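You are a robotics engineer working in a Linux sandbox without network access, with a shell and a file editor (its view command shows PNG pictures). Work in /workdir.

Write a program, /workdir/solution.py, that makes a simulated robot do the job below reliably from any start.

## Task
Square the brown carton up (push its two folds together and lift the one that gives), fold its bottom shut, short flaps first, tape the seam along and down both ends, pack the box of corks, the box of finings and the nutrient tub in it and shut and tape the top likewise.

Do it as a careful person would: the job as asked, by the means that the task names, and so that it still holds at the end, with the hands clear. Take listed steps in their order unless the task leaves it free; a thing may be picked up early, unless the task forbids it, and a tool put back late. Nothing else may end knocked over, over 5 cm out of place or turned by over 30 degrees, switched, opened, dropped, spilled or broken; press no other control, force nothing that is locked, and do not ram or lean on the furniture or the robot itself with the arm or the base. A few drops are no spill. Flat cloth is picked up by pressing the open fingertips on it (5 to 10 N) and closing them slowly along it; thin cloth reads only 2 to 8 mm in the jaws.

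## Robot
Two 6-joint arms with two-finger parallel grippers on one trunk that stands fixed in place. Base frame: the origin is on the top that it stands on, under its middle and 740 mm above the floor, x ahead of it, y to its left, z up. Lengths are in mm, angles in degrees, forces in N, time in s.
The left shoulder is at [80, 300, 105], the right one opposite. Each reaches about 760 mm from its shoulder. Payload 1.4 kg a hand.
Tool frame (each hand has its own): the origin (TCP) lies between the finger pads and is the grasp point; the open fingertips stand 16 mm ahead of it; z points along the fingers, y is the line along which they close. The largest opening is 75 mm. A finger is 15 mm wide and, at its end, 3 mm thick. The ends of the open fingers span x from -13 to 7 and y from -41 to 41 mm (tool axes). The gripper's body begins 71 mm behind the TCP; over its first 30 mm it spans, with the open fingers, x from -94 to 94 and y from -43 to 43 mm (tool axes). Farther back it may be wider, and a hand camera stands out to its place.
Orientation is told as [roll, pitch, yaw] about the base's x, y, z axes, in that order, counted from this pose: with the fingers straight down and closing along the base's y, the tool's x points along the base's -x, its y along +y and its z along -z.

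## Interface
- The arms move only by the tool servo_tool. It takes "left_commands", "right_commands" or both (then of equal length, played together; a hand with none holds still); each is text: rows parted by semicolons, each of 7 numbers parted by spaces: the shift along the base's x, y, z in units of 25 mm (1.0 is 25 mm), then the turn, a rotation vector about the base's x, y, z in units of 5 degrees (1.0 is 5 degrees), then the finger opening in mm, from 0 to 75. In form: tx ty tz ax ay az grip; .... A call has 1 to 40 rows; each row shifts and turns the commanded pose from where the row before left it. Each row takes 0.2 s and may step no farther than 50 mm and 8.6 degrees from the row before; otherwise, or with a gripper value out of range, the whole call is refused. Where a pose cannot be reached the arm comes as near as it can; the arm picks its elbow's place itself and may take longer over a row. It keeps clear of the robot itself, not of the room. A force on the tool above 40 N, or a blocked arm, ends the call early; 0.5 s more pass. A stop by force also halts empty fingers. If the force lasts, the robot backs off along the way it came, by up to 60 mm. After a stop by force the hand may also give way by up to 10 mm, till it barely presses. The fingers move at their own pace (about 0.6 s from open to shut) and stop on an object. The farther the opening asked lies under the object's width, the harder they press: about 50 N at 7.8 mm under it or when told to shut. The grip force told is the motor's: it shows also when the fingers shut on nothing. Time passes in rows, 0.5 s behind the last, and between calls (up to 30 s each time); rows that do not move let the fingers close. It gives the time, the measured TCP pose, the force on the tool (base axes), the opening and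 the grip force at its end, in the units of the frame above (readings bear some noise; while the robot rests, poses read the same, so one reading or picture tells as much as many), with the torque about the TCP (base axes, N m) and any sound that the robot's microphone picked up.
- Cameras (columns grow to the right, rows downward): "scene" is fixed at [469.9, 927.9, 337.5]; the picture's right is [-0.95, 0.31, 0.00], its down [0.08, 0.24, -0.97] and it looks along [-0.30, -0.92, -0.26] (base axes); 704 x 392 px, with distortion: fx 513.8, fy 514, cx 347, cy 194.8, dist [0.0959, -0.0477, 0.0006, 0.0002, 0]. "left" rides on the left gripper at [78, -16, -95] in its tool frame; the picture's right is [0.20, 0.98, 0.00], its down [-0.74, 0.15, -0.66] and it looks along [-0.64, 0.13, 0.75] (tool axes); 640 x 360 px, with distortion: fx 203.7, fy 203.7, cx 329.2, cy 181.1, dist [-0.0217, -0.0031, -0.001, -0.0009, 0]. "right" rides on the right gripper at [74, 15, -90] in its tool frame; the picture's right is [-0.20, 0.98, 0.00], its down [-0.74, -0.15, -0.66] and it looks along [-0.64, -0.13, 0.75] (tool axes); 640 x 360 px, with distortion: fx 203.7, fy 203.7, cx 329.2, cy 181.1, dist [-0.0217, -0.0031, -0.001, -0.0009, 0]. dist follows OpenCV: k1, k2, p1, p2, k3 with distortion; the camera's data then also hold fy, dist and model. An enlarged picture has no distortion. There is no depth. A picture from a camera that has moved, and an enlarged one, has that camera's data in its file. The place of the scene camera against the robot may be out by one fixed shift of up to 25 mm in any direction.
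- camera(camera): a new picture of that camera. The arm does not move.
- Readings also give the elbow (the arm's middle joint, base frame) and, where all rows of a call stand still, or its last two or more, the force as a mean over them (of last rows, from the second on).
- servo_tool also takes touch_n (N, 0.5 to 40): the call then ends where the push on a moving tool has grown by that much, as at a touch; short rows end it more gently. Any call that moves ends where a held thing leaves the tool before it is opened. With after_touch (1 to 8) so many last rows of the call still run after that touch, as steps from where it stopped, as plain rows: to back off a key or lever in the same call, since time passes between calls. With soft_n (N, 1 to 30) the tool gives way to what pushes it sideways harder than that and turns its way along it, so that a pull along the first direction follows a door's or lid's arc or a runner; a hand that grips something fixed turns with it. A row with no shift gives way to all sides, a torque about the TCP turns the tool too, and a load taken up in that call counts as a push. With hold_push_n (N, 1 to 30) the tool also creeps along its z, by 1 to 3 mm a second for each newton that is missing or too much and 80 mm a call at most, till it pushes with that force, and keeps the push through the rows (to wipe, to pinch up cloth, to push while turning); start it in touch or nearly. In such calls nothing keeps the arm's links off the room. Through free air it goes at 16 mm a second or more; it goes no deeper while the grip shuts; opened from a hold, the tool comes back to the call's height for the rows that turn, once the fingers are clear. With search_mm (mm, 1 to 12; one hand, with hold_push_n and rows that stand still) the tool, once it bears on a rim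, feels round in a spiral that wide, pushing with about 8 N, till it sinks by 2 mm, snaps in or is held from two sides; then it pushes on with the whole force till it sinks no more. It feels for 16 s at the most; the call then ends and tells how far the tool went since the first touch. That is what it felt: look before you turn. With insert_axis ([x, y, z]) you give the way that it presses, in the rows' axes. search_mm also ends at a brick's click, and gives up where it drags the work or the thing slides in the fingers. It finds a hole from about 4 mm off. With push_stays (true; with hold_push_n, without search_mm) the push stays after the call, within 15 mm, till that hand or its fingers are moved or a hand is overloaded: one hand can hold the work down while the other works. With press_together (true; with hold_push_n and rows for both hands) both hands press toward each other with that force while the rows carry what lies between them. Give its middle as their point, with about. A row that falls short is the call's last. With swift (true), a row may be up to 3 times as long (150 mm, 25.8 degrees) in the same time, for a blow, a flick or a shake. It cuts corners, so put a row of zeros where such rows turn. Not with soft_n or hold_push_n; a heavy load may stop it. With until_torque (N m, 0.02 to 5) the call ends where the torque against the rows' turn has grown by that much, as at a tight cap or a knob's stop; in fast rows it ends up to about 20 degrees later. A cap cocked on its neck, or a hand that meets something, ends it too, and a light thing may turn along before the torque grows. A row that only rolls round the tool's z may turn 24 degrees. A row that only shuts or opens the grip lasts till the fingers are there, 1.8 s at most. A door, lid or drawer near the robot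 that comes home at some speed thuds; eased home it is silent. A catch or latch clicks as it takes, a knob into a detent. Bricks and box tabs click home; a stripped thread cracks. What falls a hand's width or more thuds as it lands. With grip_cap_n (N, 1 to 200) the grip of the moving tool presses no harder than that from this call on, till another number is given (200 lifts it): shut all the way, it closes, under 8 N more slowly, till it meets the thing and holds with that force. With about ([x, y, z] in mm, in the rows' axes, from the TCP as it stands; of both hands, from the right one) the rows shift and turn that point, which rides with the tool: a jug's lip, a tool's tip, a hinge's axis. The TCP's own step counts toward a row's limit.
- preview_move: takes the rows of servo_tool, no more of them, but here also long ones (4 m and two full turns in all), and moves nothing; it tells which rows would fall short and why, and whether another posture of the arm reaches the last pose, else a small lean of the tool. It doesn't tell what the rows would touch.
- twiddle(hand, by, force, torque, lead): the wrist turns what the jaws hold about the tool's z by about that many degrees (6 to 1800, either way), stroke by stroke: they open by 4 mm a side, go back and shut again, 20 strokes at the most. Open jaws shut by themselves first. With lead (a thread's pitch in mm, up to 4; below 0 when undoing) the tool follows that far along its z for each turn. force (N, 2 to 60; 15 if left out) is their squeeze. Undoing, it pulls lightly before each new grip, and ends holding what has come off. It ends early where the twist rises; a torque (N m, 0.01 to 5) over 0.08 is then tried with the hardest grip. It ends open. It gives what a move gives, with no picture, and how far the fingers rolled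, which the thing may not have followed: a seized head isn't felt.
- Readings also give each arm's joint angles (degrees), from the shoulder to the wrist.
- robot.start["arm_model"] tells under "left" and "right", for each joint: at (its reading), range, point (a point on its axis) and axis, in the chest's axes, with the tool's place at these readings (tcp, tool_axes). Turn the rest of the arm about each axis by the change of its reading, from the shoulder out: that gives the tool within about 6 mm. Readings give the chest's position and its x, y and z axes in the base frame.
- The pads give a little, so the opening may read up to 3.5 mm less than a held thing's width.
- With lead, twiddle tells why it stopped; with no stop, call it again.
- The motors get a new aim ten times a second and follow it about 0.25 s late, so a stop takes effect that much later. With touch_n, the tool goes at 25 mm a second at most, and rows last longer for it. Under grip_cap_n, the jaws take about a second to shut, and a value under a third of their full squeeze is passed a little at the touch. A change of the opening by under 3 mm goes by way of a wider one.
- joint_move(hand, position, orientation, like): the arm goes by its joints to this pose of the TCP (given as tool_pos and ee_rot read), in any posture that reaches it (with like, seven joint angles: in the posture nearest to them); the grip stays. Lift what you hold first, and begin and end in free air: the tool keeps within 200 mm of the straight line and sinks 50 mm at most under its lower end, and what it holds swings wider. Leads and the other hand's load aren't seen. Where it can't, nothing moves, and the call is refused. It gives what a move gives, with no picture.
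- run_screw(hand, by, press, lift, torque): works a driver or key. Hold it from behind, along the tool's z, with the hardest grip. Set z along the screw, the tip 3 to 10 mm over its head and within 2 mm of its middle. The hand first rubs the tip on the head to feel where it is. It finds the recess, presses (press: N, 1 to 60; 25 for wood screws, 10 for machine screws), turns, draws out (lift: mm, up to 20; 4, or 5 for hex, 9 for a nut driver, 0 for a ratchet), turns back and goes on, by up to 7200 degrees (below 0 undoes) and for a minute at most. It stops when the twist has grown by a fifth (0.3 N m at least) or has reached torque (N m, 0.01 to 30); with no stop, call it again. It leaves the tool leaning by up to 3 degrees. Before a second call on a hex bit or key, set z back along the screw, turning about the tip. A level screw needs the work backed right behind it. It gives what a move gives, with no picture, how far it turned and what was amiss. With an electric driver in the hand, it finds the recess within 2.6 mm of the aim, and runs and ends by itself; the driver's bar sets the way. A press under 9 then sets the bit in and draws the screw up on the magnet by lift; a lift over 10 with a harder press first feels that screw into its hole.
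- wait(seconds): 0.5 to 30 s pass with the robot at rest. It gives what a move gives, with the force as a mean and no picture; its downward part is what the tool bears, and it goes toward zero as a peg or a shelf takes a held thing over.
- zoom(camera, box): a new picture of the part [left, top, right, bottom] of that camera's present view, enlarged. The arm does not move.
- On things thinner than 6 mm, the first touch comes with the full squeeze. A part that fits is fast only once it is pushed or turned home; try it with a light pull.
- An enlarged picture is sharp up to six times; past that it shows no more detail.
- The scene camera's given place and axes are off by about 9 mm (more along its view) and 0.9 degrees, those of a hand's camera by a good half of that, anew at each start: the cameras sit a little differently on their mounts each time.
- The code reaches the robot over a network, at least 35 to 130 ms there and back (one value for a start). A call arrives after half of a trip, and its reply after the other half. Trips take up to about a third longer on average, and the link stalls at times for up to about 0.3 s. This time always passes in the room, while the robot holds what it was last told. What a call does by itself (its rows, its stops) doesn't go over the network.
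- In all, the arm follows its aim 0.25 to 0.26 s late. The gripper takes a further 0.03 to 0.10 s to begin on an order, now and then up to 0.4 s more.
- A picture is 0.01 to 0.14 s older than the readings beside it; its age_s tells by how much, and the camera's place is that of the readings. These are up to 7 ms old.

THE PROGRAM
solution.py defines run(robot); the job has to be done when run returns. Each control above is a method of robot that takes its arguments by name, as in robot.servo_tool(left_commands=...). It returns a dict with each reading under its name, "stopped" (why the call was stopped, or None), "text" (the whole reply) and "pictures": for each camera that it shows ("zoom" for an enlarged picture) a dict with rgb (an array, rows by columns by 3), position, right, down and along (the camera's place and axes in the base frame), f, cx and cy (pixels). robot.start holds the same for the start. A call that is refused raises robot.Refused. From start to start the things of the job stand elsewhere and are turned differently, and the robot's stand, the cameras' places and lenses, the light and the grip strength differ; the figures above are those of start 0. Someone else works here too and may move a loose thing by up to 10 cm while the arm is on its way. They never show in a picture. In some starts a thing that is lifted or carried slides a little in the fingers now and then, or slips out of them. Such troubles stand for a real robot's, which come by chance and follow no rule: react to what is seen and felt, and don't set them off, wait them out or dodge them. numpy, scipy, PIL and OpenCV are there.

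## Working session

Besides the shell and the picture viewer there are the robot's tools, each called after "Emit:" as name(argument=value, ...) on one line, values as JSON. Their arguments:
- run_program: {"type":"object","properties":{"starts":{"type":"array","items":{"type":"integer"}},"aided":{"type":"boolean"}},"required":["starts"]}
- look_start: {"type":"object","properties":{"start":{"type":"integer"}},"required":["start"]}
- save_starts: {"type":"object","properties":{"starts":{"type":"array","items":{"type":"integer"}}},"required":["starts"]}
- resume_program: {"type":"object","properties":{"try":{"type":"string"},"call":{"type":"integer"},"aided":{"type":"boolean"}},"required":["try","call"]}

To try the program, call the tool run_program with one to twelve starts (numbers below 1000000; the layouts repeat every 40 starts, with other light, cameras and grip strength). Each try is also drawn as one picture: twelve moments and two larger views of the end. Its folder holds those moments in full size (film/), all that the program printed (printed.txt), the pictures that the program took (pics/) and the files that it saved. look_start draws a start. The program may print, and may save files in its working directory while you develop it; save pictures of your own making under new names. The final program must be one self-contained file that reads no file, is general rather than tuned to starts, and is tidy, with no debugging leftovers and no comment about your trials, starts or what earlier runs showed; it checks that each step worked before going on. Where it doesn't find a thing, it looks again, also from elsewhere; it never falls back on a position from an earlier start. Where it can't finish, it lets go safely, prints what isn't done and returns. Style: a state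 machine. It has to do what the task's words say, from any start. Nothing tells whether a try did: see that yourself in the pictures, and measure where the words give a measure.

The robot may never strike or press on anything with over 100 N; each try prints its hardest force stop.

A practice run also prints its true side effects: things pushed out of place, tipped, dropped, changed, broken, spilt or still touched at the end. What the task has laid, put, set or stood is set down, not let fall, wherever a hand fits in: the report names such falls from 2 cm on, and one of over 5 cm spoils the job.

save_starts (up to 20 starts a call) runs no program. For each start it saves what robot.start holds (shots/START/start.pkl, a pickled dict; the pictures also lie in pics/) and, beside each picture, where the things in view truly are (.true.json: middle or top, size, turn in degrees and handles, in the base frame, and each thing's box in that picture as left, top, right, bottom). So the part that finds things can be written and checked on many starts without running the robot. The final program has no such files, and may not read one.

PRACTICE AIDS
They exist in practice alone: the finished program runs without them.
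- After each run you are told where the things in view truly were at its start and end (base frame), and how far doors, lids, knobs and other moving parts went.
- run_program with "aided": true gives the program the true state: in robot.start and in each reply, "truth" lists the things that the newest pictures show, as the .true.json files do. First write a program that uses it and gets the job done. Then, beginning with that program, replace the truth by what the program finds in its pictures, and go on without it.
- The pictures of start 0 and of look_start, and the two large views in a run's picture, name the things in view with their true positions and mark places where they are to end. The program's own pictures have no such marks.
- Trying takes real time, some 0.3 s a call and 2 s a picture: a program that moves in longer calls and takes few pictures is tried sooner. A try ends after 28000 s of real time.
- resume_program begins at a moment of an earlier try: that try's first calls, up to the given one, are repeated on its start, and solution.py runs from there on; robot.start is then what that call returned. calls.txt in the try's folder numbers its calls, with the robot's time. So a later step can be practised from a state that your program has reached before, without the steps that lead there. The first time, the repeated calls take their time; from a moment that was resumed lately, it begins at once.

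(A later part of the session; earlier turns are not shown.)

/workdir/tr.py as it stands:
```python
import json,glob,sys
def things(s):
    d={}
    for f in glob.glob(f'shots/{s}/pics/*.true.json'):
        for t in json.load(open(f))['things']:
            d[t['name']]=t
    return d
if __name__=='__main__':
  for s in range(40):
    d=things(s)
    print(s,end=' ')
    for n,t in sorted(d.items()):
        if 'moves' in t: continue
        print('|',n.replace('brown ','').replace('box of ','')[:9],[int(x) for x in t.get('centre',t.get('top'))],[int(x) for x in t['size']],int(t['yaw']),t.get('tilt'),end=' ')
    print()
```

View /workdir/pics/a.png

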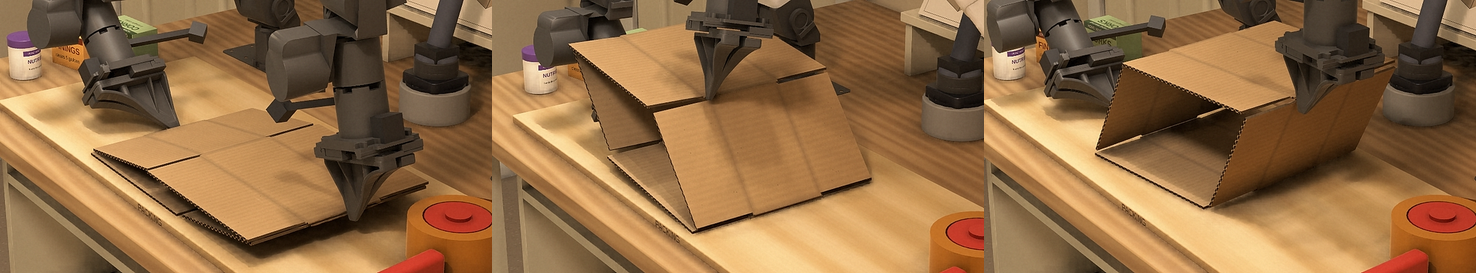

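```bash
cd /workdir && ls && cat src/base.py && cat src/bot.py && cat mk.sh last.sh
```

```text
__pycache__
cal.json
cal1.py
cal2.py
cal3.py
kin.py
last.sh
m11.pkl
m2.pkl
m3.pkl
mk.sh
mont.py
ortho.py
pics
runs
shots
solution.py
src
start0
t.py
tips.py
tr.py
x11.pkl
x2.pkl
x3.pkl
import numpy as np, json, time, pickle, cv2
from scipy.spatial.transform import Rotation as Rot
np.set_printoptions(precision=1,suppress=True,linewidth=200)
DOWN=np.diag([-1.,1,-1])
A=lambda *x: np.array(x,float)
def rv(v): return Rot.from_rotvec(np.radians(v)).as_matrix()
def lg(R): return np.degrees(Rot.from_matrix(R).as_rotvec())
def Rx(a): return rv([a,0,0])
def Ry(a): return rv([0,a,0])
def Rz(a): return rv([0,0,a])
def unit(v): v=np.array(v,float); return v/np.linalg.norm(v)
def cs(a): return np.cos(np.radians(a))
def sn(a): return np.sin(np.radians(a))
def frame(z,x):
    z=unit(z); x=unit(np.array(x,float)-z*np.dot(x,z)); return np.c_[x,np.cross(z,x),z]
SIDE={'left':1,'right':-1}
LO=A(-148,-88,-88,-88,-88,-118); HI=A(148,118,85,88,88,118)
T0=np.array([[0,0,1],[0,1,0],[-1,0,0.]])
def ik(h,p,R):
    W=np.array(p)-166.3*R[:,2]-44*R[:,0]-A(60,300*SIDE[h],105)
    a1=np.arctan2(W[1],W[0]); c,s=np.cos(a1),np.sin(a1)
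    M=np.array([[c,s,0],[-s,c,0],[0,0,1]])@R
    a5=np.arcsin(np.clip(M[1,2],-1,1)); ph=np.arctan2(-M[2,2],M[0,2])
    a6=np.arctan2(M[1,0],M[1,1])
    r=np.hypot(W[0],W[1])-20-74*np.cos(ph); z=W[2]+74*np.sin(ph)
    d=np.hypot(r,z); L1=264; L2=252.24
    e=np.arccos(np.clip((d*d-L1*L1-L2*L2)/(2*L1*L2),-1,1))
    a2=np.arctan2(r,z)-np.arctan2(L2*np.sin(e),L1+L2*np.cos(e))
    a3=e-np.arctan2(245,60)
    q=np.degrees([a1,a2,a3,ph-a2-a3,a5,a6])
    return q,min((q-LO).min(),(HI-q).min(),(L1+L2-d)/2)
def joints(r,h):
    q=r[h+'_joint angles']; s=SIDE[h]
    return A(-s*q[0],q[1],q[3]-90,q[4],s*(q[5]-90),-s*q[6])
def fk(h,q,full=False):
    p=A(60,300*SIDE[h],105); R=Rz(q[0]); P=[p]; AX=[R[:,2]]
    p=p+R@A(20,0,0); R=R@Ry(q[1]); P+=[p]; AX+=[R[:,1]]
    p=p+R@A(0,0,264); R=R@Ry(q[2]); P+=[p]; AX+=[R[:,1]]
    p=p+R@A(245,0,60); R=R@Ry(q[3]); P+=[p]; AX+=[R[:,1]]
    p=p+R@A(74,0,0); R=R@Rz(q[4]); P+=[p]; AX+=[R[:,2]]
    R=R@Rx(q[5]); P+=[p]; AX+=[R[:,0]]
    p=p+R@A(166.3,0,-44)
    return (p,R@T0,P,AX) if full else (p,R@T0)
def pose(r,h): return np.array(r[h+'_tool_pos'],float), Rot.from_euler('xyz',r[h+'_ee_rot'],degrees=True).as_matrix()@DOWN
def rpy(R): return Rot.from_matrix(R@DOWN).as_euler('xyz',degrees=True)
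KP=A(80,80,80,10,10,10)
def log(*a):
    with open('log.txt','a') as f: print(*a,file=f)
class Bot:
    def __init__(s,robot,Y=None):
        s.robot=robot; s.r=robot.start; s.Y={h:np.array(Y[h]) if Y else np.zeros(27) for h in SIDE}
        if 'left_tool_pos' not in s.r: s.r=robot.wait(seconds=.5)
        s.cmd={}; s.aim={}; s.F={}; s.q={}; s.dir={}; s.point={h:A(0,0,12) for h in SIDE}; s.load={h:(0,A(0,0,0)) for h in SIDE}
        for h in SIDE: s.reset(h)
        s.g={h:(0 if s.r[h+'_grip_force']>5 else min(75,max(0,s.r[h+'_gripper_width']))) for h in SIDE}
        s.T={}; s.upd(s.r); s.n=0
    def reset(s,h): s.cmd[h]=s.pose(h); s.q[h]=joints(s.r,h); s.aim[h]=fk(h,s.q[h]); s.F[h]=np.zeros(3); s.dir[h]=np.zeros(6)
    def upd(s,r):
        for t in r.get('truth') or []: s.T[t['name'].replace('brown carton ','')]=t
        s.seen=[t['name'].replace('brown carton ','') for t in r.get('truth') or []]
        if 'left_tool_pos' in r: s.r=r
        for l in r['text'].split('\n'):
            if not l.startswith(('time','left_','right_','chest','taken','left joints allow','right joints allow')) and 'times; it has' not in l and l.strip(): log('   >>',l[:250])
        return r
    def pose(s,h): return true_pose(h,joints(s.r,h),s.Y[h])
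    def show(s,tag='',hs=('left','right')):
        r=s.r
        for h in ([hs] if isinstance(hs,str) else hs): log(tag,h[0],r['time'],s.pose(h)[0].round().astype(int),'e',s.pose(h)[0]-s.cmd[h][0],lg(s.pose(h)[1]@s.cmd[h][1].T),'F',A(*r[h+'_wrist_force']).round().astype(int),'w',r[h+'_gripper_width'])
    def state(s,tag=''):
        o=[]
        for n,t in sorted(s.T.items()):
            if n not in s.seen: continue
            if 'now' in t and (abs(t['now'])>0): o.append(''.join(w[0] for w in n.split())+'=%d'%t['now'])
            elif n=='brown carton': o.append('C%s y%d t%d'%(np.array(t['centre'],int),t['yaw'],t['tilt']))
            elif n=='inside': o.append('I%s y%d'%(np.array(t['top'],int),t['yaw']))
        log(tag,'t',s.r['time'],*o)
    def jm(s,h,p,R):
        q=read_joints(h,A(*p),R,s.Y[h]); m=min((q-LO).min(),(HI-q).min(),ik(h,p,R)[1]+5)
        if m<0: log('IK!',h,p,q,m)
        k=SIDE[h]; a=fk(h,q)
        r=s.upd(s.robot.joint_move(hand=h,position=[float(x) for x in a[0]],orientation=[float(x) for x in rpy(a[1])],like=[float(x) for x in (-k*q[0],q[1],0,q[2]+90,q[3],90+k*q[4],-k*q[5])]))
        s.reset(h); s.cmd[h]=(A(*p),R); s.aim[h]=a
        if r['stopped']: s.reset(h)
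        return r
    def go(s,left=None,right=None,step=25,rstep=6,hold=0,**kw):
        """each: list of (p,R[,g[,F]]) waypoints"""
        W={h:(w if isinstance(w,list) else [w]) for h,w in (('left',left),('right',right)) if w is not None}
        K=max(len(w) for w in W.values()); path={h:[] for h in W}
        for k in range(K):
            seg={}; n=1
            for h,w in W.items():
                x=tuple(w[min(k,len(w)-1)])+(None,None); p0,R0=s.cmd[h]; p=p0 if x[0] is None else A(*x[0]); R=R0 if x[1] is None else x[1]
                if x[2] is not None: s.g[h]=x[2]
                F=np.zeros(3) if x[3] is None else A(*x[3])
                d=p-p0; a=lg(R@R0.T); seg[h]=(p0,R0,d,a,s.F[h],F); s.cmd[h]=(p,R)
                n=int(max(n,np.ceil(np.linalg.norm(d)/step-1e-6),np.ceil(np.linalg.norm(a)/rstep-1e-6),np.ceil(np.linalg.norm(F-s.F[h])/3))); s.F[h]=F
            for h,(p,R,d,a,F0,F1) in seg.items():
                path[h]+=[(p+d*t,rv(a*t)@R,s.g[h],F0+(F1-F0)*t) for t in np.arange(1,n+1)/n]
        aims={}
        for h in W:
            aims[h]=[]; worst=(0,)
            for p,R,g,F in path[h]+path[h][-1:]*hold:
                q=read_joints(h,p,R,s.Y[h]); m=min((q-LO).min(),(HI-q).min(),q[2]+75)
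                if m<worst[0]: worst=(m,p,q)
                s.dir[h]=np.clip(s.dir[h]+(q-s.q[h])/.25,-1,1); s.q[h]=q
                _,_,P,AX=fk(h,q,True); pt=p+R@s.point[h]; mass,com=s.load[h]
                tq=np.array([(np.cross(pt-P[j],F)+np.cross(p+R@com-P[j],A(0,0,9.81*mass)))@AX[j] for j in range(6)])/1000
                tg=np.abs(gtorque(h,q)-tq)
                q=q+np.degrees(tq/KP)+FLEX*tq+s.dir[h]*(A(.38,.28,.28,.6,.7,.8)+A(.11,.11,.11,.3,.3,.3)*tg)-A(0,0,.22,0,0,0)
                aims[h].append((*fk(h,np.clip(q,LO+.5,HI-.5)),g))
            if worst[0]<0: log('IK!',h,*worst)
        rows={h:[] for h in W}
        for i in range(len(aims[h])):
            d={h:np.r_[(aims[h][i][0]-s.aim[h][0])/25,lg(aims[h][i][1]@s.aim[h][1].T)/5] for h in W}
            n=int(max(max(np.linalg.norm(v[:3])/1.95,np.linalg.norm(v[3:])/1.7) for v in d.values()))+1
            for h in W: rows[h]+=[' '.join('%.5f'%v for v in [*(d[h]/n),aims[h][i][2]])]*n; s.aim[h]=aims[h][i][:2]
        for i in range(0,len(rows[h]),40):
            r=s.upd(s.robot.servo_tool(**{h+'_commands':';'.join(rows[h][i:i+40]) for h in W},**kw))
            if r['stopped']:
                for h in W: s.reset(h)
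                return r
        return r
    def grip(s,h,g,**kw): return s.go(**{h:(None,None,g)},**kw)
    def rel(s,h,d,**kw): return s.go(**{h:(s.cmd[h][0]+d,None)},**kw)
    def wait(s,t=.5): return s.upd(s.robot.wait(seconds=t))
    def cam(s,c): return s.upd(s.robot.camera(camera=c))['pictures'][c]
    def look(s,p,size=500,tag=''):
        if not hasattr(s,'sc'): s.sc=s.robot.start['pictures'].get('scene') or s.cam('scene')
        c=s.sc; d=A(*p)-c['position']; z=d@c['along']; u=c['cx']+c['f']*d@c['right']/z; v=c['cy']+c['f']*d@c['down']/z; w=min(350,c['f']*size/2/z); hh=w*392/704
        u=np.clip(u,w,704-w); v=np.clip(v,hh,392-hh)
        r=s.upd(s.robot.zoom(camera='scene',box=[int(u-w),int(v-hh),int(u+w),int(v+hh)])); s.state('look '+tag)
        return r['pictures']['zoom']
#!/bin/bash
# mk.sh START < experiment : builds solution.py with the cached calibration of START as CAL
{ cat src/base.py src/calib.py src/bot.py; python3 -c "import json;print('CAL=',json.load(open('cal.json')).get('$1'))"; cat; } > solution.py; python3 -m py_compile solution.py
#!/bin/bash
# last.sh cols scale : montage of last run's own pictures
D=$(ls -d runs/* | tail -1); echo $D
python3 mont.py pics/a.png ${1:-3} ${2:-0.7} $(ls $D/pics/*.png | grep -v /000_)
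```

```bash
cd /workdir && cat src/calib.py && sed -n '/^def run/,$p' solution.py && python3 tr.py | head -50
```

```text
import scipy.sparse as sparse
MOUNT={'left':(A(78,-16,-95.5),rv([-34.38,-28.08,74.67])),'right':(A(78,16,-95),rv([-29.48,-36.15,96.78]))}
TIPS=A([5,-38.5,13.8],[5,38.5,13.8])
FLEX=A(0,.04,.07,.15,.2,0); PLAY=A(0,.04,.03,.05,.18,0)
def gtorque(h,q):
    p,R,P,AX=fk(h,q,True)
    ms=[(2,1.47,(P[1]+P[2])/2),(3,.98,(P[2]+P[3])/2),(4,.47,P[3]*.25+P[4]*.75+AX[4]*45),(5,.4,P[4]+R[:,2]*5),(6,.75,P[4]+R[:,2]*75)]
    return np.array([sum(m*((c[0]-P[j][0])*AX[j][1]-(c[1]-P[j][1])*AX[j][0]) for k,m,c in ms if k>j) for j in range(6)])*.00981
def joint_err(y,tq): return y[:6]+(FLEX+y[15:21])*tq+(PLAY+y[21:27])*np.tanh(tq/.1)
def true_pose(h,q,y,tq=None):
    p,R=fk(h,q+joint_err(y,gtorque(h,q) if tq is None else tq)); return p+y[12:15],R
def cam_pose(h,q,y,tq=None):
    p,R=true_pose(h,q,y,tq); return p+R@(MOUNT[h][0]+y[6:9]),R@rv(y[9:12])@MOUNT[h][1]
def read_joints(h,p,R,y):
    q=ik(h,p-y[12:15],R)[0]; return q-joint_err(y,gtorque(h,q))
def lens(c,X):
    x=X[...,0]/X[...,2]; y=X[...,1]/X[...,2]
    if 'dist' in c:
        k1,k2,p1,p2,k3=c['dist']; r=np.minimum(x*x+y*y,5); s=1+k1*r+k2*r*r+k3*r**3
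        x,y=x*s+2*p1*x*y+p2*(r+2*x*x),y*s+p1*(r+2*y*y)+2*p2*x*y
    return np.stack([c['f']*x+c['cx'],c.get('fy',c['f'])*y+c['cy']],-1)
def rays(c,uv):
    K=np.array([[c['f'],0,c['cx']],[0,c.get('fy',c['f']),c['cy']],[0,0,1]])
    n=cv2.undistortPointsIter(np.array(uv,float).reshape(-1,1,2),K,np.array(c.get('dist',np.zeros(5)),float),None,None,(1,20,0)).reshape(-1,2)
    n=np.c_[n,np.ones(len(n))]; return n/np.linalg.norm(n,axis=1)[:,None]
def tip_pixels(h,c,y): return lens(c,(TIPS-MOUNT[h][0]-y[6:9])@(rv(y[9:12])@MOUNT[h][1]))
def find_tips(h,c,g):
    o=[]
    for u,v in tip_pixels(h,c,np.zeros(12)).astype(int):
        w=cv2.resize(g[v-35:v+40,u-40:u+40].astype(np.float32),None,fx=4,fy=4,interpolation=cv2.INTER_CUBIC)
        lo,hi=np.percentile(w,3),np.percentile(w,60)
        n,l,st,_=cv2.connectedComponentsWithStats((w<.5*(lo+hi)).astype(np.uint8)); k=1+np.argmax(st[1:,4])
        Y,X=np.nonzero(l==k); m=Y<Y.min()+8
        o.append([u-40+(X[m].mean()+.5)/4-.5,v-35+(Y[m].mean()+.5)/4-.5])
    return np.array(o),.5*(lo+hi)
def calibrate(shots):
    """shots: (hand, joints, picture)"""
    N=27; n=len(shots); tips={}; mask={}; off={'left':0,'right':N}
    for h in SIDE:
        pics=[c for k,_,c in shots if k==h]; g=np.percentile([c['rgb'][...,0] for c in pics],75,axis=0)
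        tips[h],level=find_tips(h,pics[0],g); tips[h]=(tips[h],pics[0])
        mask[h]=(1-cv2.dilate((g<level).astype(np.uint8),np.ones((13,13))))*255
    F=[]
    for h,q,c in shots:
        k,d=cv2.SIFT_create(1500,contrastThreshold=.015,enable_precise_upscale=True).detectAndCompute(cv2.cvtColor(c['rgb'],cv2.COLOR_RGB2GRAY),mask[h])
        F.append((rays(c,[x.pt for x in k]),np.sqrt(d/d.sum(1,keepdims=True))))
    TQ=[gtorque(h,q) for h,q,_ in shots]
    cam=lambda x,i: cam_pose(shots[i][0],shots[i][1],x[off[shots[i][0]]:][:N],TQ[i])
    x=np.zeros(2*N); C=[cam(x,i) for i in range(n)]; M=[]
    for i in range(n):
        for j in range(i):
            D=np.sqrt(np.maximum(0,2-2*F[i][1]@F[j][1].T)); a=D.argmin(1); two=np.partition(D,1,axis=1)[:,:2]
            I=np.nonzero((two[:,0]<.75*two[:,1])&(D.argmin(0)[a]==np.arange(len(a)))&(two[:,0]<.4))[0]
            u0,v0=F[i][0][I],F[j][0][a[I]]; u=u0@C[i][1].T; v=v0@C[j][1].T; t=unit(C[j][0]-C[i][0])
            ok=(np.abs(epipolar(u,v,t))<.2)&(u@t>v@t-.15)
            M.append(np.c_[np.full((len(I),2),(i,j)),u0,v0][ok])
    M=np.vstack(M); I,J=M[:,0].astype(int),M[:,1].astype(int)
    sig=np.r_[.5,.4,.5,3,3,4,4,4,4,.4,.4,.3,30,30,30,1e-4,.02,.05,.1,.15,1e-4,1e-4,.03,.03,.05,.08,1e-4]
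    def prior(h,y):
        q=A(-8*SIDE[h],22,-10,78,0,0)
        return np.r_[y/sig,(tip_pixels(h,tips[h][1],y)-tips[h][0]).ravel()/.5,(true_pose(h,q,y)[0]-fk(h,q)[0]-A(2,0,-1))/A(3,3,1.5)]
    for sc in (.06,.03,.015,.008,.004,.003,.002,.002):
        C=[cam(x,i) for i in range(n)]; G=np.zeros((6*n,2*N)); H0=np.zeros((2*N,2*N)); g0=np.zeros(2*N)
        for i in range(n):
            for k in off[shots[i][0]]+np.arange(N):
                y=x.copy(); y[k]+=1e-3; p,R=cam(y,i); G[6*i:6*i+6,k]=np.r_[p-C[i][0],np.radians(lg(R@C[i][1].T))]/1e-3
        for h,o in off.items():
            y=x[o:o+N]; r=prior(h,y); Jp=np.array([(prior(h,y+d)-r)/1e-3 for d in np.eye(N)*1e-3]); H0[o:o+N,o:o+N]=Jp@Jp.T; g0[o:o+N]=Jp@r
        P=np.array([c[0] for c in C]); R=np.array([c[1] for c in C])
        u=np.einsum('nij,nj->ni',R[I],M[:,2:5]); v=np.einsum('nij,nj->ni',R[J],M[:,5:8]); t=P[J]-P[I]
        e=epipolar(u,v,t); D=np.zeros((len(e),12))
        for k,d in enumerate(np.eye(3)):
            D[:,6+k]=(epipolar(u,v,t+d*1e-3)-e)/1e-3; D[:,k]=-D[:,6+k]
            D[:,3+k]=(epipolar(u+1e-6*np.cross(d,u),v,t)-e)/1e-6; D[:,9+k]=(epipolar(u,v+1e-6*np.cross(d,v),t)-e)/1e-6
        Js=sparse.csr_matrix((D.ravel(),(np.repeat(np.arange(len(e)),12),np.c_[6*I[:,None]+np.arange(6),6*J[:,None]+np.arange(6)].ravel())),shape=(len(e),6*n))@G
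        dx=np.zeros(2*N)
        for _ in range(5):
            ee=e+Js@dx; w=1/(1+(ee/sc)**2)**2/min(sc*2.5,.02)**2
            dx=-np.linalg.solve(Js.T@(Js*w[:,None])+H0,Js.T@(w*e)+g0)
        x=x+dx
    good=np.abs(ee)<.004; hands=np.array([SIDE[s[0]] for s in shots]); kind=hands[I]+hands[J]
    return {h:x[o:o+N] for h,o in off.items()},[int(good[kind==k].sum()) for k in (2,0,-2)],mask
def epipolar(u,v,t): return (np.cross(u,v)*t).sum(1)/np.sqrt((np.cross(t,u)**2).sum(1)+(np.cross(t,v)**2).sum(1))
def run(robot):
    b=Bot(robot,CAL); C=A(348,-25,12); Q=Rz(-.8)
    W=lambda x,y,z: C+Q@A(x,y,z)
    tip=lambda p,R,F=None: (p-15*R[:,2],R,None,F)
    for n,dst in (('nutrient tub',(400,-480)),('box of finings',(320,-480)),('box of corks',(230,-480))):
        t=b.T[n]; p=A(*t['centre']); R=Rz(-90 if 'tub' in n else t['yaw']%180-180)@DOWN; p[2]+=8
        b.go(right=(p+A(0,0,90),R,75),step=40,rstep=8); b.go(right=(p,R),step=15); b.grip('right',0,grip_cap_n=20); b.show(n,'right')
        d=A(*dst,p[2]-12); b.go(right=[(p+A(0,0,90),R),(d+A(0,0,100),R),(d,R)]); b.grip('right',75,grip_cap_n=200); b.rel('right',A(0,0,100))
    b.go(left=(None,None,0),right=(None,None,0))
    RR=Q@Rx(45)@DOWN; RL=Q@Rx(15)@Rz(90)@DOWN
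    b.jm('right',W(0,-136,100),RR); b.jm('left',W(0,272,100),RL)
    b.go(right=tip(W(0,-118,2),RR),left=tip(W(0,276,4),RL),step=15,hold=1); b.show('down')
    for f,z in ((4,4),(8,4),(12,4),(16,4),(20,8),(25,12),(30,15)):
        b.go(right=tip(W(0,-112,2),RR,A(0,f,-2)),left=tip(W(0,269,z),RL,A(0,-f,0)),step=5); b.show('lift'); log(b.T['left wall']['now'])
        if b.T['left wall']['now']>15: break
    b.look(W(0,60,60),600)
    for a in (50,70,90,110,125,135):
        RR=Q@Rx(50)@DOWN
        b.go(left=tip(W(0,122+150*cs(a),150*sn(a)-15),RL),right=tip(W(0,-113,2),RR,A(0,1,-2)),step=10); b.show('arc%d'%a,'left'); b.state()
    b.look(W(0,0,60),600)
    b.go(left=[tip(W(0,130+150*cs(a),150*sn(a)),Q@Rz(90)@DOWN) for a in (120,90,60)],right=(b.cmd['right'][0]+A(0,-50,0),None),step=15); b.look(W(0,60,60),600)
0 | corks [290, -106, 37] [92, 48, 50] -18 0 | finings [509, -98, 18] [75, 36, 55] 102 90 | carton [325, 113, 14] [220, 101, 4] 107 0 | carton in [367, 126, 91] [208, 138] 107 None | nutrient  [186, -96, 44] [50, 50, 64] 87 0 | packing b [306, 205, 6] [860, 330, 12] 88 0 | red tape  [314, 518, 41] [307, 125, 58] -177 0 
1 | corks [273, -126, 37] [92, 48, 50] 155 0 | finings [447, -68, 40] [75, 36, 55] 170 0 | carton [297, 96, 14] [220, 101, 4] 96 0 | carton in [341, 101, 91] [208, 138] 96 None | nutrient  [385, -186, 44] [50, 50, 64] -158 0 | packing b [303, 201, 6] [860, 330, 12] 90 0 | red tape  [300, 514, 41] [307, 125, 58] -175 0 
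2 | corks [189, -103, 37] [92, 48, 50] -40 0 | finings [342, -148, 40] [75, 36, 55] -92 0 | carton in [400, 173, 91] [208, 138] 89 None | nutrient  [310, -45, 44] [50, 50, 64] 88 0 | packing b [336, 248, 6] [860, 330, 12] 89 0 | red tape  [335, 561, 41] [307, 125, 58] -176 0 
3 | corks [243, -228, 37] [92, 48, 50] 163 0 | finings [372, -369, 40] [75, 36, 55] 73 0 | carton [282, -45, 14] [220, 101, 4] 93 0 | carton in [327, -43, 91] [208, 138] 93 None | nutrient  [288, -348, 44] [50, 50, 64] 116 0 | packing b [328, 0, 6] [860, 330, 12] 91 0 | red tape  [321, 313, 41] [307, 125, 58] -174 0 
4 | corks [195, -210, 37] [92, 48, 50] -132 0 | finings [321, -211, 40] [75, 36, 55] -127 0 | carton [351, 89, 14] [220, 101, 4] 88 0 | carton in [396, 87, 91] [208, 138] 88 None | nutrient  [272, -82, 44] [50, 50, 64] 13 0 | packing b [334, 165, 6] [860, 330, 12] 88 0 | red tape  [344, 478, 41] [307, 125, 58] -177 0 
5 | finings [345, -98, 40] [75, 36, 55] -74 0 | carton [342, 143, 14] [220, 101, 4] 89 0 | carton in [387, 143, 91] [208, 138] 89 None | nutrient  [465, -60, 44] [50, 50, 64] 5 0 | packing b [323, 219, 6] [860, 330, 12] 89 0 | red tape  [324, 531, 41] [307, 125, 58] -176 0 
6 | corks [189, -83, 37] [92, 48, 50] -74 0 | finings [452, 32, 40] [75, 36, 55] 44 0 | carton in [280, 111, 91] [208, 138] 69 None | nutrient  [403, -114, 44] [50, 50, 64] -30 0 | packing b [330, 205, 6] [860, 330, 12] 88 0 | red tape  [336, 518, 41] [307, 125, 58] -177 0 
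7 | corks [289, -248, 37] [92, 48, 50] 57 0 | carton [361, 81, 14] [220, 101, 4] 163 0 | carton in [375, 123, 91] [208, 138] 163 None | nutrient  [290, -102, 44] [50, 50, 64] 178 0 | packing b [331, 140, 6] [860, 330, 12] 87 0 | red tape  [342, 453, 41] [307, 125, 58] -178 0 
8 | corks [221, -16, 37] [92, 48, 50] 28 0 | finings [82, -17, 18] [75, 36, 55] -84 90 | carton [331, 157, 14] [220, 101, 4] 87 0 | carton in [375, 154, 91] [208, 138] 87 None | nutrient  [219, -147, 44] [50, 50, 64] 99 0 | packing b [315, 233, 6] [860, 330, 12] 87 0 | red tape  [331, 545, 41] [307, 125, 58] -178 0 
9 | corks [510, -173, 31] [92, 48, 50] 88 19 | carton [370, 43, 14] [220, 101, 4] 85 0 | carton in [414, 39, 91] [208, 138] 85 None | nutrient  [391, -195, 44] [50, 50, 64] 150 0 | packing b [330, 182, 6] [860, 330, 12] 89 0 | red tape  [332, 495, 41] [307, 125, 58] -176 0 
10 | corks [264, -85, 37] [92, 48, 50] 166 0 | finings [129, -108, 36] [75, 36, 55] 47 13 | carton [315, 70, 14] [220, 101, 4] 82 0 | carton in [359, 64, 91] [208, 138] 82 None | nutrient  [350, -195, 44] [50, 50, 64] -117 0 | packing b [321, 135, 6] [860, 330, 12] 89 0 | red tape  [325, 448, 41] [307, 125, 58] -176 0 
11 | corks [232, -215, 37] [92, 48, 50] -86 0 | finings [322, -229, 40] [75, 36, 55] 103 0 | carton [348, -25, 14] [220, 101, 4] 89 0 | carton in [392, -26, 91] [208, 138] 89 None | nutrient  [421, -181, 44] [50, 50, 64] -148 0 | packing b [329, 50, 6] [860, 330, 12] 89 0 | red tape  [329, 363, 41] [307, 125, 58] -176 0 
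12 | corks [228, -151, 37] [92, 48, 50] 61 0 | finings [461, -101, 40] [75, 36, 55] 75 0 | carton [355, 131, 14] [220, 101, 4] 92 0 | carton in [400, 132, 91] [208, 138] 92 None | nutrient  [460, -21, 44] [50, 50, 64] -88 0 | packing b [333, 205, 6] [860, 330, 12] 92 0 | red tape  [320, 518, 41] [307, 125, 58] -173 0 
13 | corks [253, -170, 37] [92, 48, 50] 36 0 | finings [369, -122, 40] [75, 36, 55] -115 0 | carton [299, 114, 14] [220, 101, 4] 103 0 | carton in [342, 124, 91] [208, 138] 103 None | nutrient  [204, -75, 44] [50, 50, 64] 177 0 | packing b [339, 206, 6] [860, 330, 12] 90 0 | red tape  [333, 519, 41] [307, 125, 58] -175 0 
14 | corks [239, -222, 37] [92, 48, 50] 116 0 | finings [517, -118, 28] [75, 36, 55] 90 0 | carton in [348, 111, 91] [208, 138] -173 None | nutrient  [343, -174, 44] [50, 50, 64] -165 0 | packing b [323, 162, 6] [860, 330, 12] 91 0 | red tape  [312, 475, 41] [307, 125, 58] -174 0 
15 | corks [177, -31, 37] [92, 48, 50] 95 0 | finings [291, -190, 40] [75, 36, 55] -125 0 | carton [354, 86, 14] [220, 101, 4] 89 0 | carton in [399, 85, 91] [208, 138] 89 None | nutrient  [183, -118, 44] [50, 50, 64] -93 0 | packing b [335, 161, 6] [860, 330, 12] 89 0 | red tape  [334, 474, 41] [307, 125, 58] -176 0 
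16 | corks [188, -179, 37] [92, 48, 50] -32 0 | finings [315, -173, 40] [75, 36, 55] 98 0 | carton in [388, 200, 91] [208, 138] 166 None | nutrient  [478, -104, 44] [50, 50, 64] -39 0 | packing b [337, 151, 6] [860, 330, 12] 88 0 | red tape  [346, 463, 41] [307, 125, 58] -177 0 
17 | corks [179, -60, 37] [92, 48, 50] -19 0 | finings [210, -172, 40] [75, 36, 55] -86 0 | carton [334, 120, 14] [220, 101, 4] 89 0 | carton in [378, 119, 91] [208, 138] 89 None | nutrient  [401, -148, 44] [50, 50, 64] -68 0 | packing b [315, 196, 6] [860, 330, 12] 89 0 | red tape  [319, 508, 41] [307, 125, 58] -176 0 
18 | corks [177, -52, 37] [92, 48, 50] 1 0 | finings [459, -10, 40] [75, 36, 55] 175 0 | carton [350, 131, 14] [220, 101, 4] 92 0 | carton in [395, 133, 91] [208, 138] 92 None | nutrient  [486, -93, 44] [50, 50, 64] 147 0 | packing b [327, 205, 6] [860, 330, 12] 92 0 | red tape  [310, 517, 41] [307, 125, 58] -173 0 
19 | corks [380, -130, 37] [92, 48, 50] 83 0 | finings [147, -72, 35] [75, 36, 55] -132 11 | carton in [397, 194, 91] [208, 138] 91 None | nutrient  [352, 27, 44] [50, 50, 64] 7 0 | packing b [331, 267, 6] [860, 330, 12] 91 0 | red tape  [319, 580, 41] [307, 125, 58] -174 0 
20 | corks [219, -157, 37] [92, 48, 50] -14 0 | finings [367, -122, 40] [75, 36, 55] -139 0 | carton [358, 138, 14] [220, 101, 4] 90 0 | carton in [403, 138, 91] [208, 138] 90 None | nutrient  [476, -125, 44] [50, 50, 64] -170 0 | packing b [338, 213, 6] [860, 330, 12] 90 0 | red tape  [333, 526, 41] [307, 125, 58] -175 0 
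21 | corks [191, -104, 37] [92, 48, 50] -84 0 | finings [382, -165, 40] [75, 36, 55] 77 0 | carton [313, 109, 14] [220, 101, 4] 96 0 | carton in [358, 114, 91] [208, 138] 96 None | nutrient  [457, -58, 44] [50, 50, 64] -86 0 | packing b [339, 186, 6] [860, 330, 12] 89 0 | red tape  [339, 499, 41] [307, 125, 58] -176 0 
22 | corks [242, -93, 37] [92, 48, 50] 157 0 | finings [323, -16, 40] [75, 36, 55] -13 0 | carton in [395, 172, 91] [208, 138] 88 None | nutrient  [384, -88, 44] [50, 50, 64] -88 0 | packing b [333, 249, 6] [860, 330, 12] 88 0 
23 | corks [439, -79, 37] [92, 48, 50] 73 0 | finings [230, -95, 40] [75, 36, 55] -54 0 | carton [336, 109, 14] [220, 101, 4] 87 0 | carton in [380, 107, 91] [208, 138] 87 None | nutrient  [267, -194, 44] [50, 50, 64] -168 0 | packing b [339, 203, 6] [860, 330, 12] 88 0 | red tape  [346, 516, 41] [307, 125, 58] -177 0 
24 | corks [162, -140, 37] [92, 48, 50] -103 0 | finings [446, -161, 40] [75, 36, 55] 107 0 | carton [356, 102, 14] [220, 101, 4] 96 0 | carton in [400, 107, 91] [208, 138] 96 None | nutrient  [372, -136, 44] [50, 50, 64] 10 0 | packing b [311, 189, 6] [860, 330, 12] 89 0 | red tape  [313, 502, 41] [307, 125, 58] -176 0 
25 | corks [167, -142, 36] [92, 48, 50] 149 13 | finings [318, -142, 40] [75, 36, 55] 77 0 | carton [326, 65, 14] [220, 101, 4] 102 0 | carton in [370, 74, 91] [208, 138] 102 None | nutrient  [399, -149, 44] [50, 50, 64] 153 0 | packing b [333, 170, 6] [860, 330, 12] 91 0 | red tape  [322, 483, 41] [307, 125, 58] -174 0 
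26 | corks [175, -180, 37] [92, 48, 50] -135 0 | finings [93, -55, 18] [75, 36, 55] -99 90 | carton [348, 120, 14] [220, 101, 4] 88 0 | carton in [393, 118, 91] [208, 138] 88 None | nutrient  [320, -69, 44] [50, 50, 64] 122 0 | packing b [331, 196, 6] [860, 330, 12] 88 0 | red tape  [340, 508, 41] [307, 125, 58] -177 0 
27 | corks [175, -182, 37] [92, 48, 50] -99 0 | finings [264, -317, 40] [75, 36, 55] 128 0 | carton [304, -32, 14] [220, 101, 4] 74 0 | carton in [346, -45, 91] [208, 138] 74 None | nutrient  [433, -301, 44] [50, 50, 64] 147 0 | packing b [329, 35, 6] [860, 330, 12] 89 0 | red tape  [330, 347, 41] [307, 125, 58] -176 0 
28 | corks [137, -61, 33] [92, 48, 50] -103 15 | finings [253, -18, 40] [75, 36, 55] 164 0 | carton [345, 141, 14] [220, 101, 4] 89 0 | carton in [390, 140, 91] [208, 138] 89 None | nutrient  [450, -23, 44] [50, 50, 64] -5 0 | packing b [327, 216, 6] [860, 330, 12] 89 0 
29 | corks [117, -53, 30] [92, 48, 50] -99 15 | finings [386, -103, 40] [75, 36, 55] 46 0 | carton [336, 192, 14] [220, 101, 4] 90 0 | carton in [380, 192, 91] [208, 138] 90 None | nutrient  [173, 105, 44] [50, 50, 64] -7 0 | packing b [315, 266, 6] [860, 330, 12] 90 0 | red tape  [310, 579, 41] [307, 125, 58] -175 0 
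30 | corks [180, -114, 37] [92, 48, 50] -135 0 | finings [370, -57, 40] [75, 36, 55] 170 0 | carton [356, 163, 14] [220, 101, 4] 91 0 | carton in [400, 164, 91] [208, 138] 91 None | nutrient  [438, -131, 44] [50, 50, 64] -148 0 | packing b [334, 237, 6] [860, 330, 12] 91 0 | red tape  [324, 550, 41] [307, 125, 58] -174 0 
31 | corks [212, -121, 37] [92, 48, 50] 110 0 | finings [307, -154, 40] [75, 36, 55] 18 0 | carton [326, 77, 14] [220, 101, 4] 90 0 | carton in [370, 77, 91] [208, 138] 90 None | nutrient  [459, -146, 44] [50, 50, 64] 126 0 | packing b [326, 215, 6] [860, 330, 12] 90 0 | red tape  [325, 527, 41] [307, 125, 58] -175 0 
32 | corks [220, -69, 37] [92, 48, 50] -166 0 | finings [271, -209, 40] [75, 36, 55] -100 0 | carton [348, 84, 14] [220, 101, 4] 91 0 | carton in [393, 85, 91] [208, 138] 91 None | nutrient  [456, -94, 44] [50, 50, 64] 101 0 | packing b [327, 159, 6] [860, 330, 12] 91 0 | red tape  [319, 471, 41] [307, 125, 58] -174 0 
33 | corks [213, -135, 37] [92, 48, 50] -168 0 | finings [330, -266, 40] [75, 36, 55] 91 0 | carton [339, 55, 14] [220, 101, 4] 90 0 | carton in [384, 54, 91] [208, 138] 90 None | nutrient  [433, -224, 44] [50, 50, 64] -13 0 | packing b [320, 130, 6] [860, 330, 12] 90 0 | red tape  [319, 443, 41] [307, 125, 58] -175 0 
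34 | corks [225, -70, 37] [92, 48, 50] -8 0 | finings [288, -183, 40] [75, 36, 55] 44 0 | carton [358, 85, 14] [220, 101, 4] 90 0 | carton in [402, 85, 91] [208, 138] 90 None | nutrient  [448, -125, 44] [50, 50, 64] -95 0 | packing b [295, 195, 6] [860, 330, 12] 89 0 | red tape  [298, 508, 41] [307, 125, 58] -176 0 
35 | corks [225, -147, 37] [92, 48, 50] 73 0 | finings [372, -139, 40] [75, 36, 55] 95 0 | carton in [337, 164, 91] [208, 138] 57 None | nutrient  [98, 11, 24] [50, 50, 64] -92 89 | packing b [338, 243, 6] [860, 330, 12] 88 0 
36 | corks [170, -238, 37] [92, 48, 50] 160 0 | finings [406, -373, 40] [75, 36, 55] -115 0 | carton [394, -49, 14] [220, 101, 4] 87 0 | carton in [439, -51, 91] [208, 138] 87 None | nutrient  [222, -404, 44] [50, 50, 64] -22 0 | red tape  [341, 300, 41] [307, 125, 58] -178 0 
37 | corks [372, -169, 37] [92, 48, 50] -176 0 | finings [350, -272, 40] [75, 36, 55] 170 0 | carton [341, -15, 14] [220, 101, 4] 91 0 | carton in [385, -15, 91] [208, 138] 91 None | nutrient  [441, -267, 44] [50, 50, 64] 15 0 | packing b [319, 59, 6] [860, 330, 12] 91 0 | red tape  [310, 372, 41] [307, 125, 58] -174 0 
38 | corks [353, -77, 37] [92, 48, 50] 176 0 | finings [125, -111, 18] [75, 36, 55] 97 90 | carton in [383, 103, 91] [208, 138] 76 None | nutrient  [475, -180, 44] [50, 50, 64] -153 0 | packing b [333, 193, 6] [860, 330, 12] 91 0 | red tape  [321, 506, 41] [307, 125, 58] -174 0 
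39 | corks [169, -11, 37] [92, 48, 50] -35 0 | finings [300, -116, 40] [75, 36, 55] -164 0 | carton [321, 147, 14] [220, 101, 4] 88 0 | carton in [366, 145, 91] [208, 138] 88 None | nutrient  [516, -104, 24] [50, 50, 64] 88 90 | packing b [305, 222, 6] [860, 330, 12] 88 0 | red tape  [314, 535, 41] [307, 125, 58] -177 0 
```

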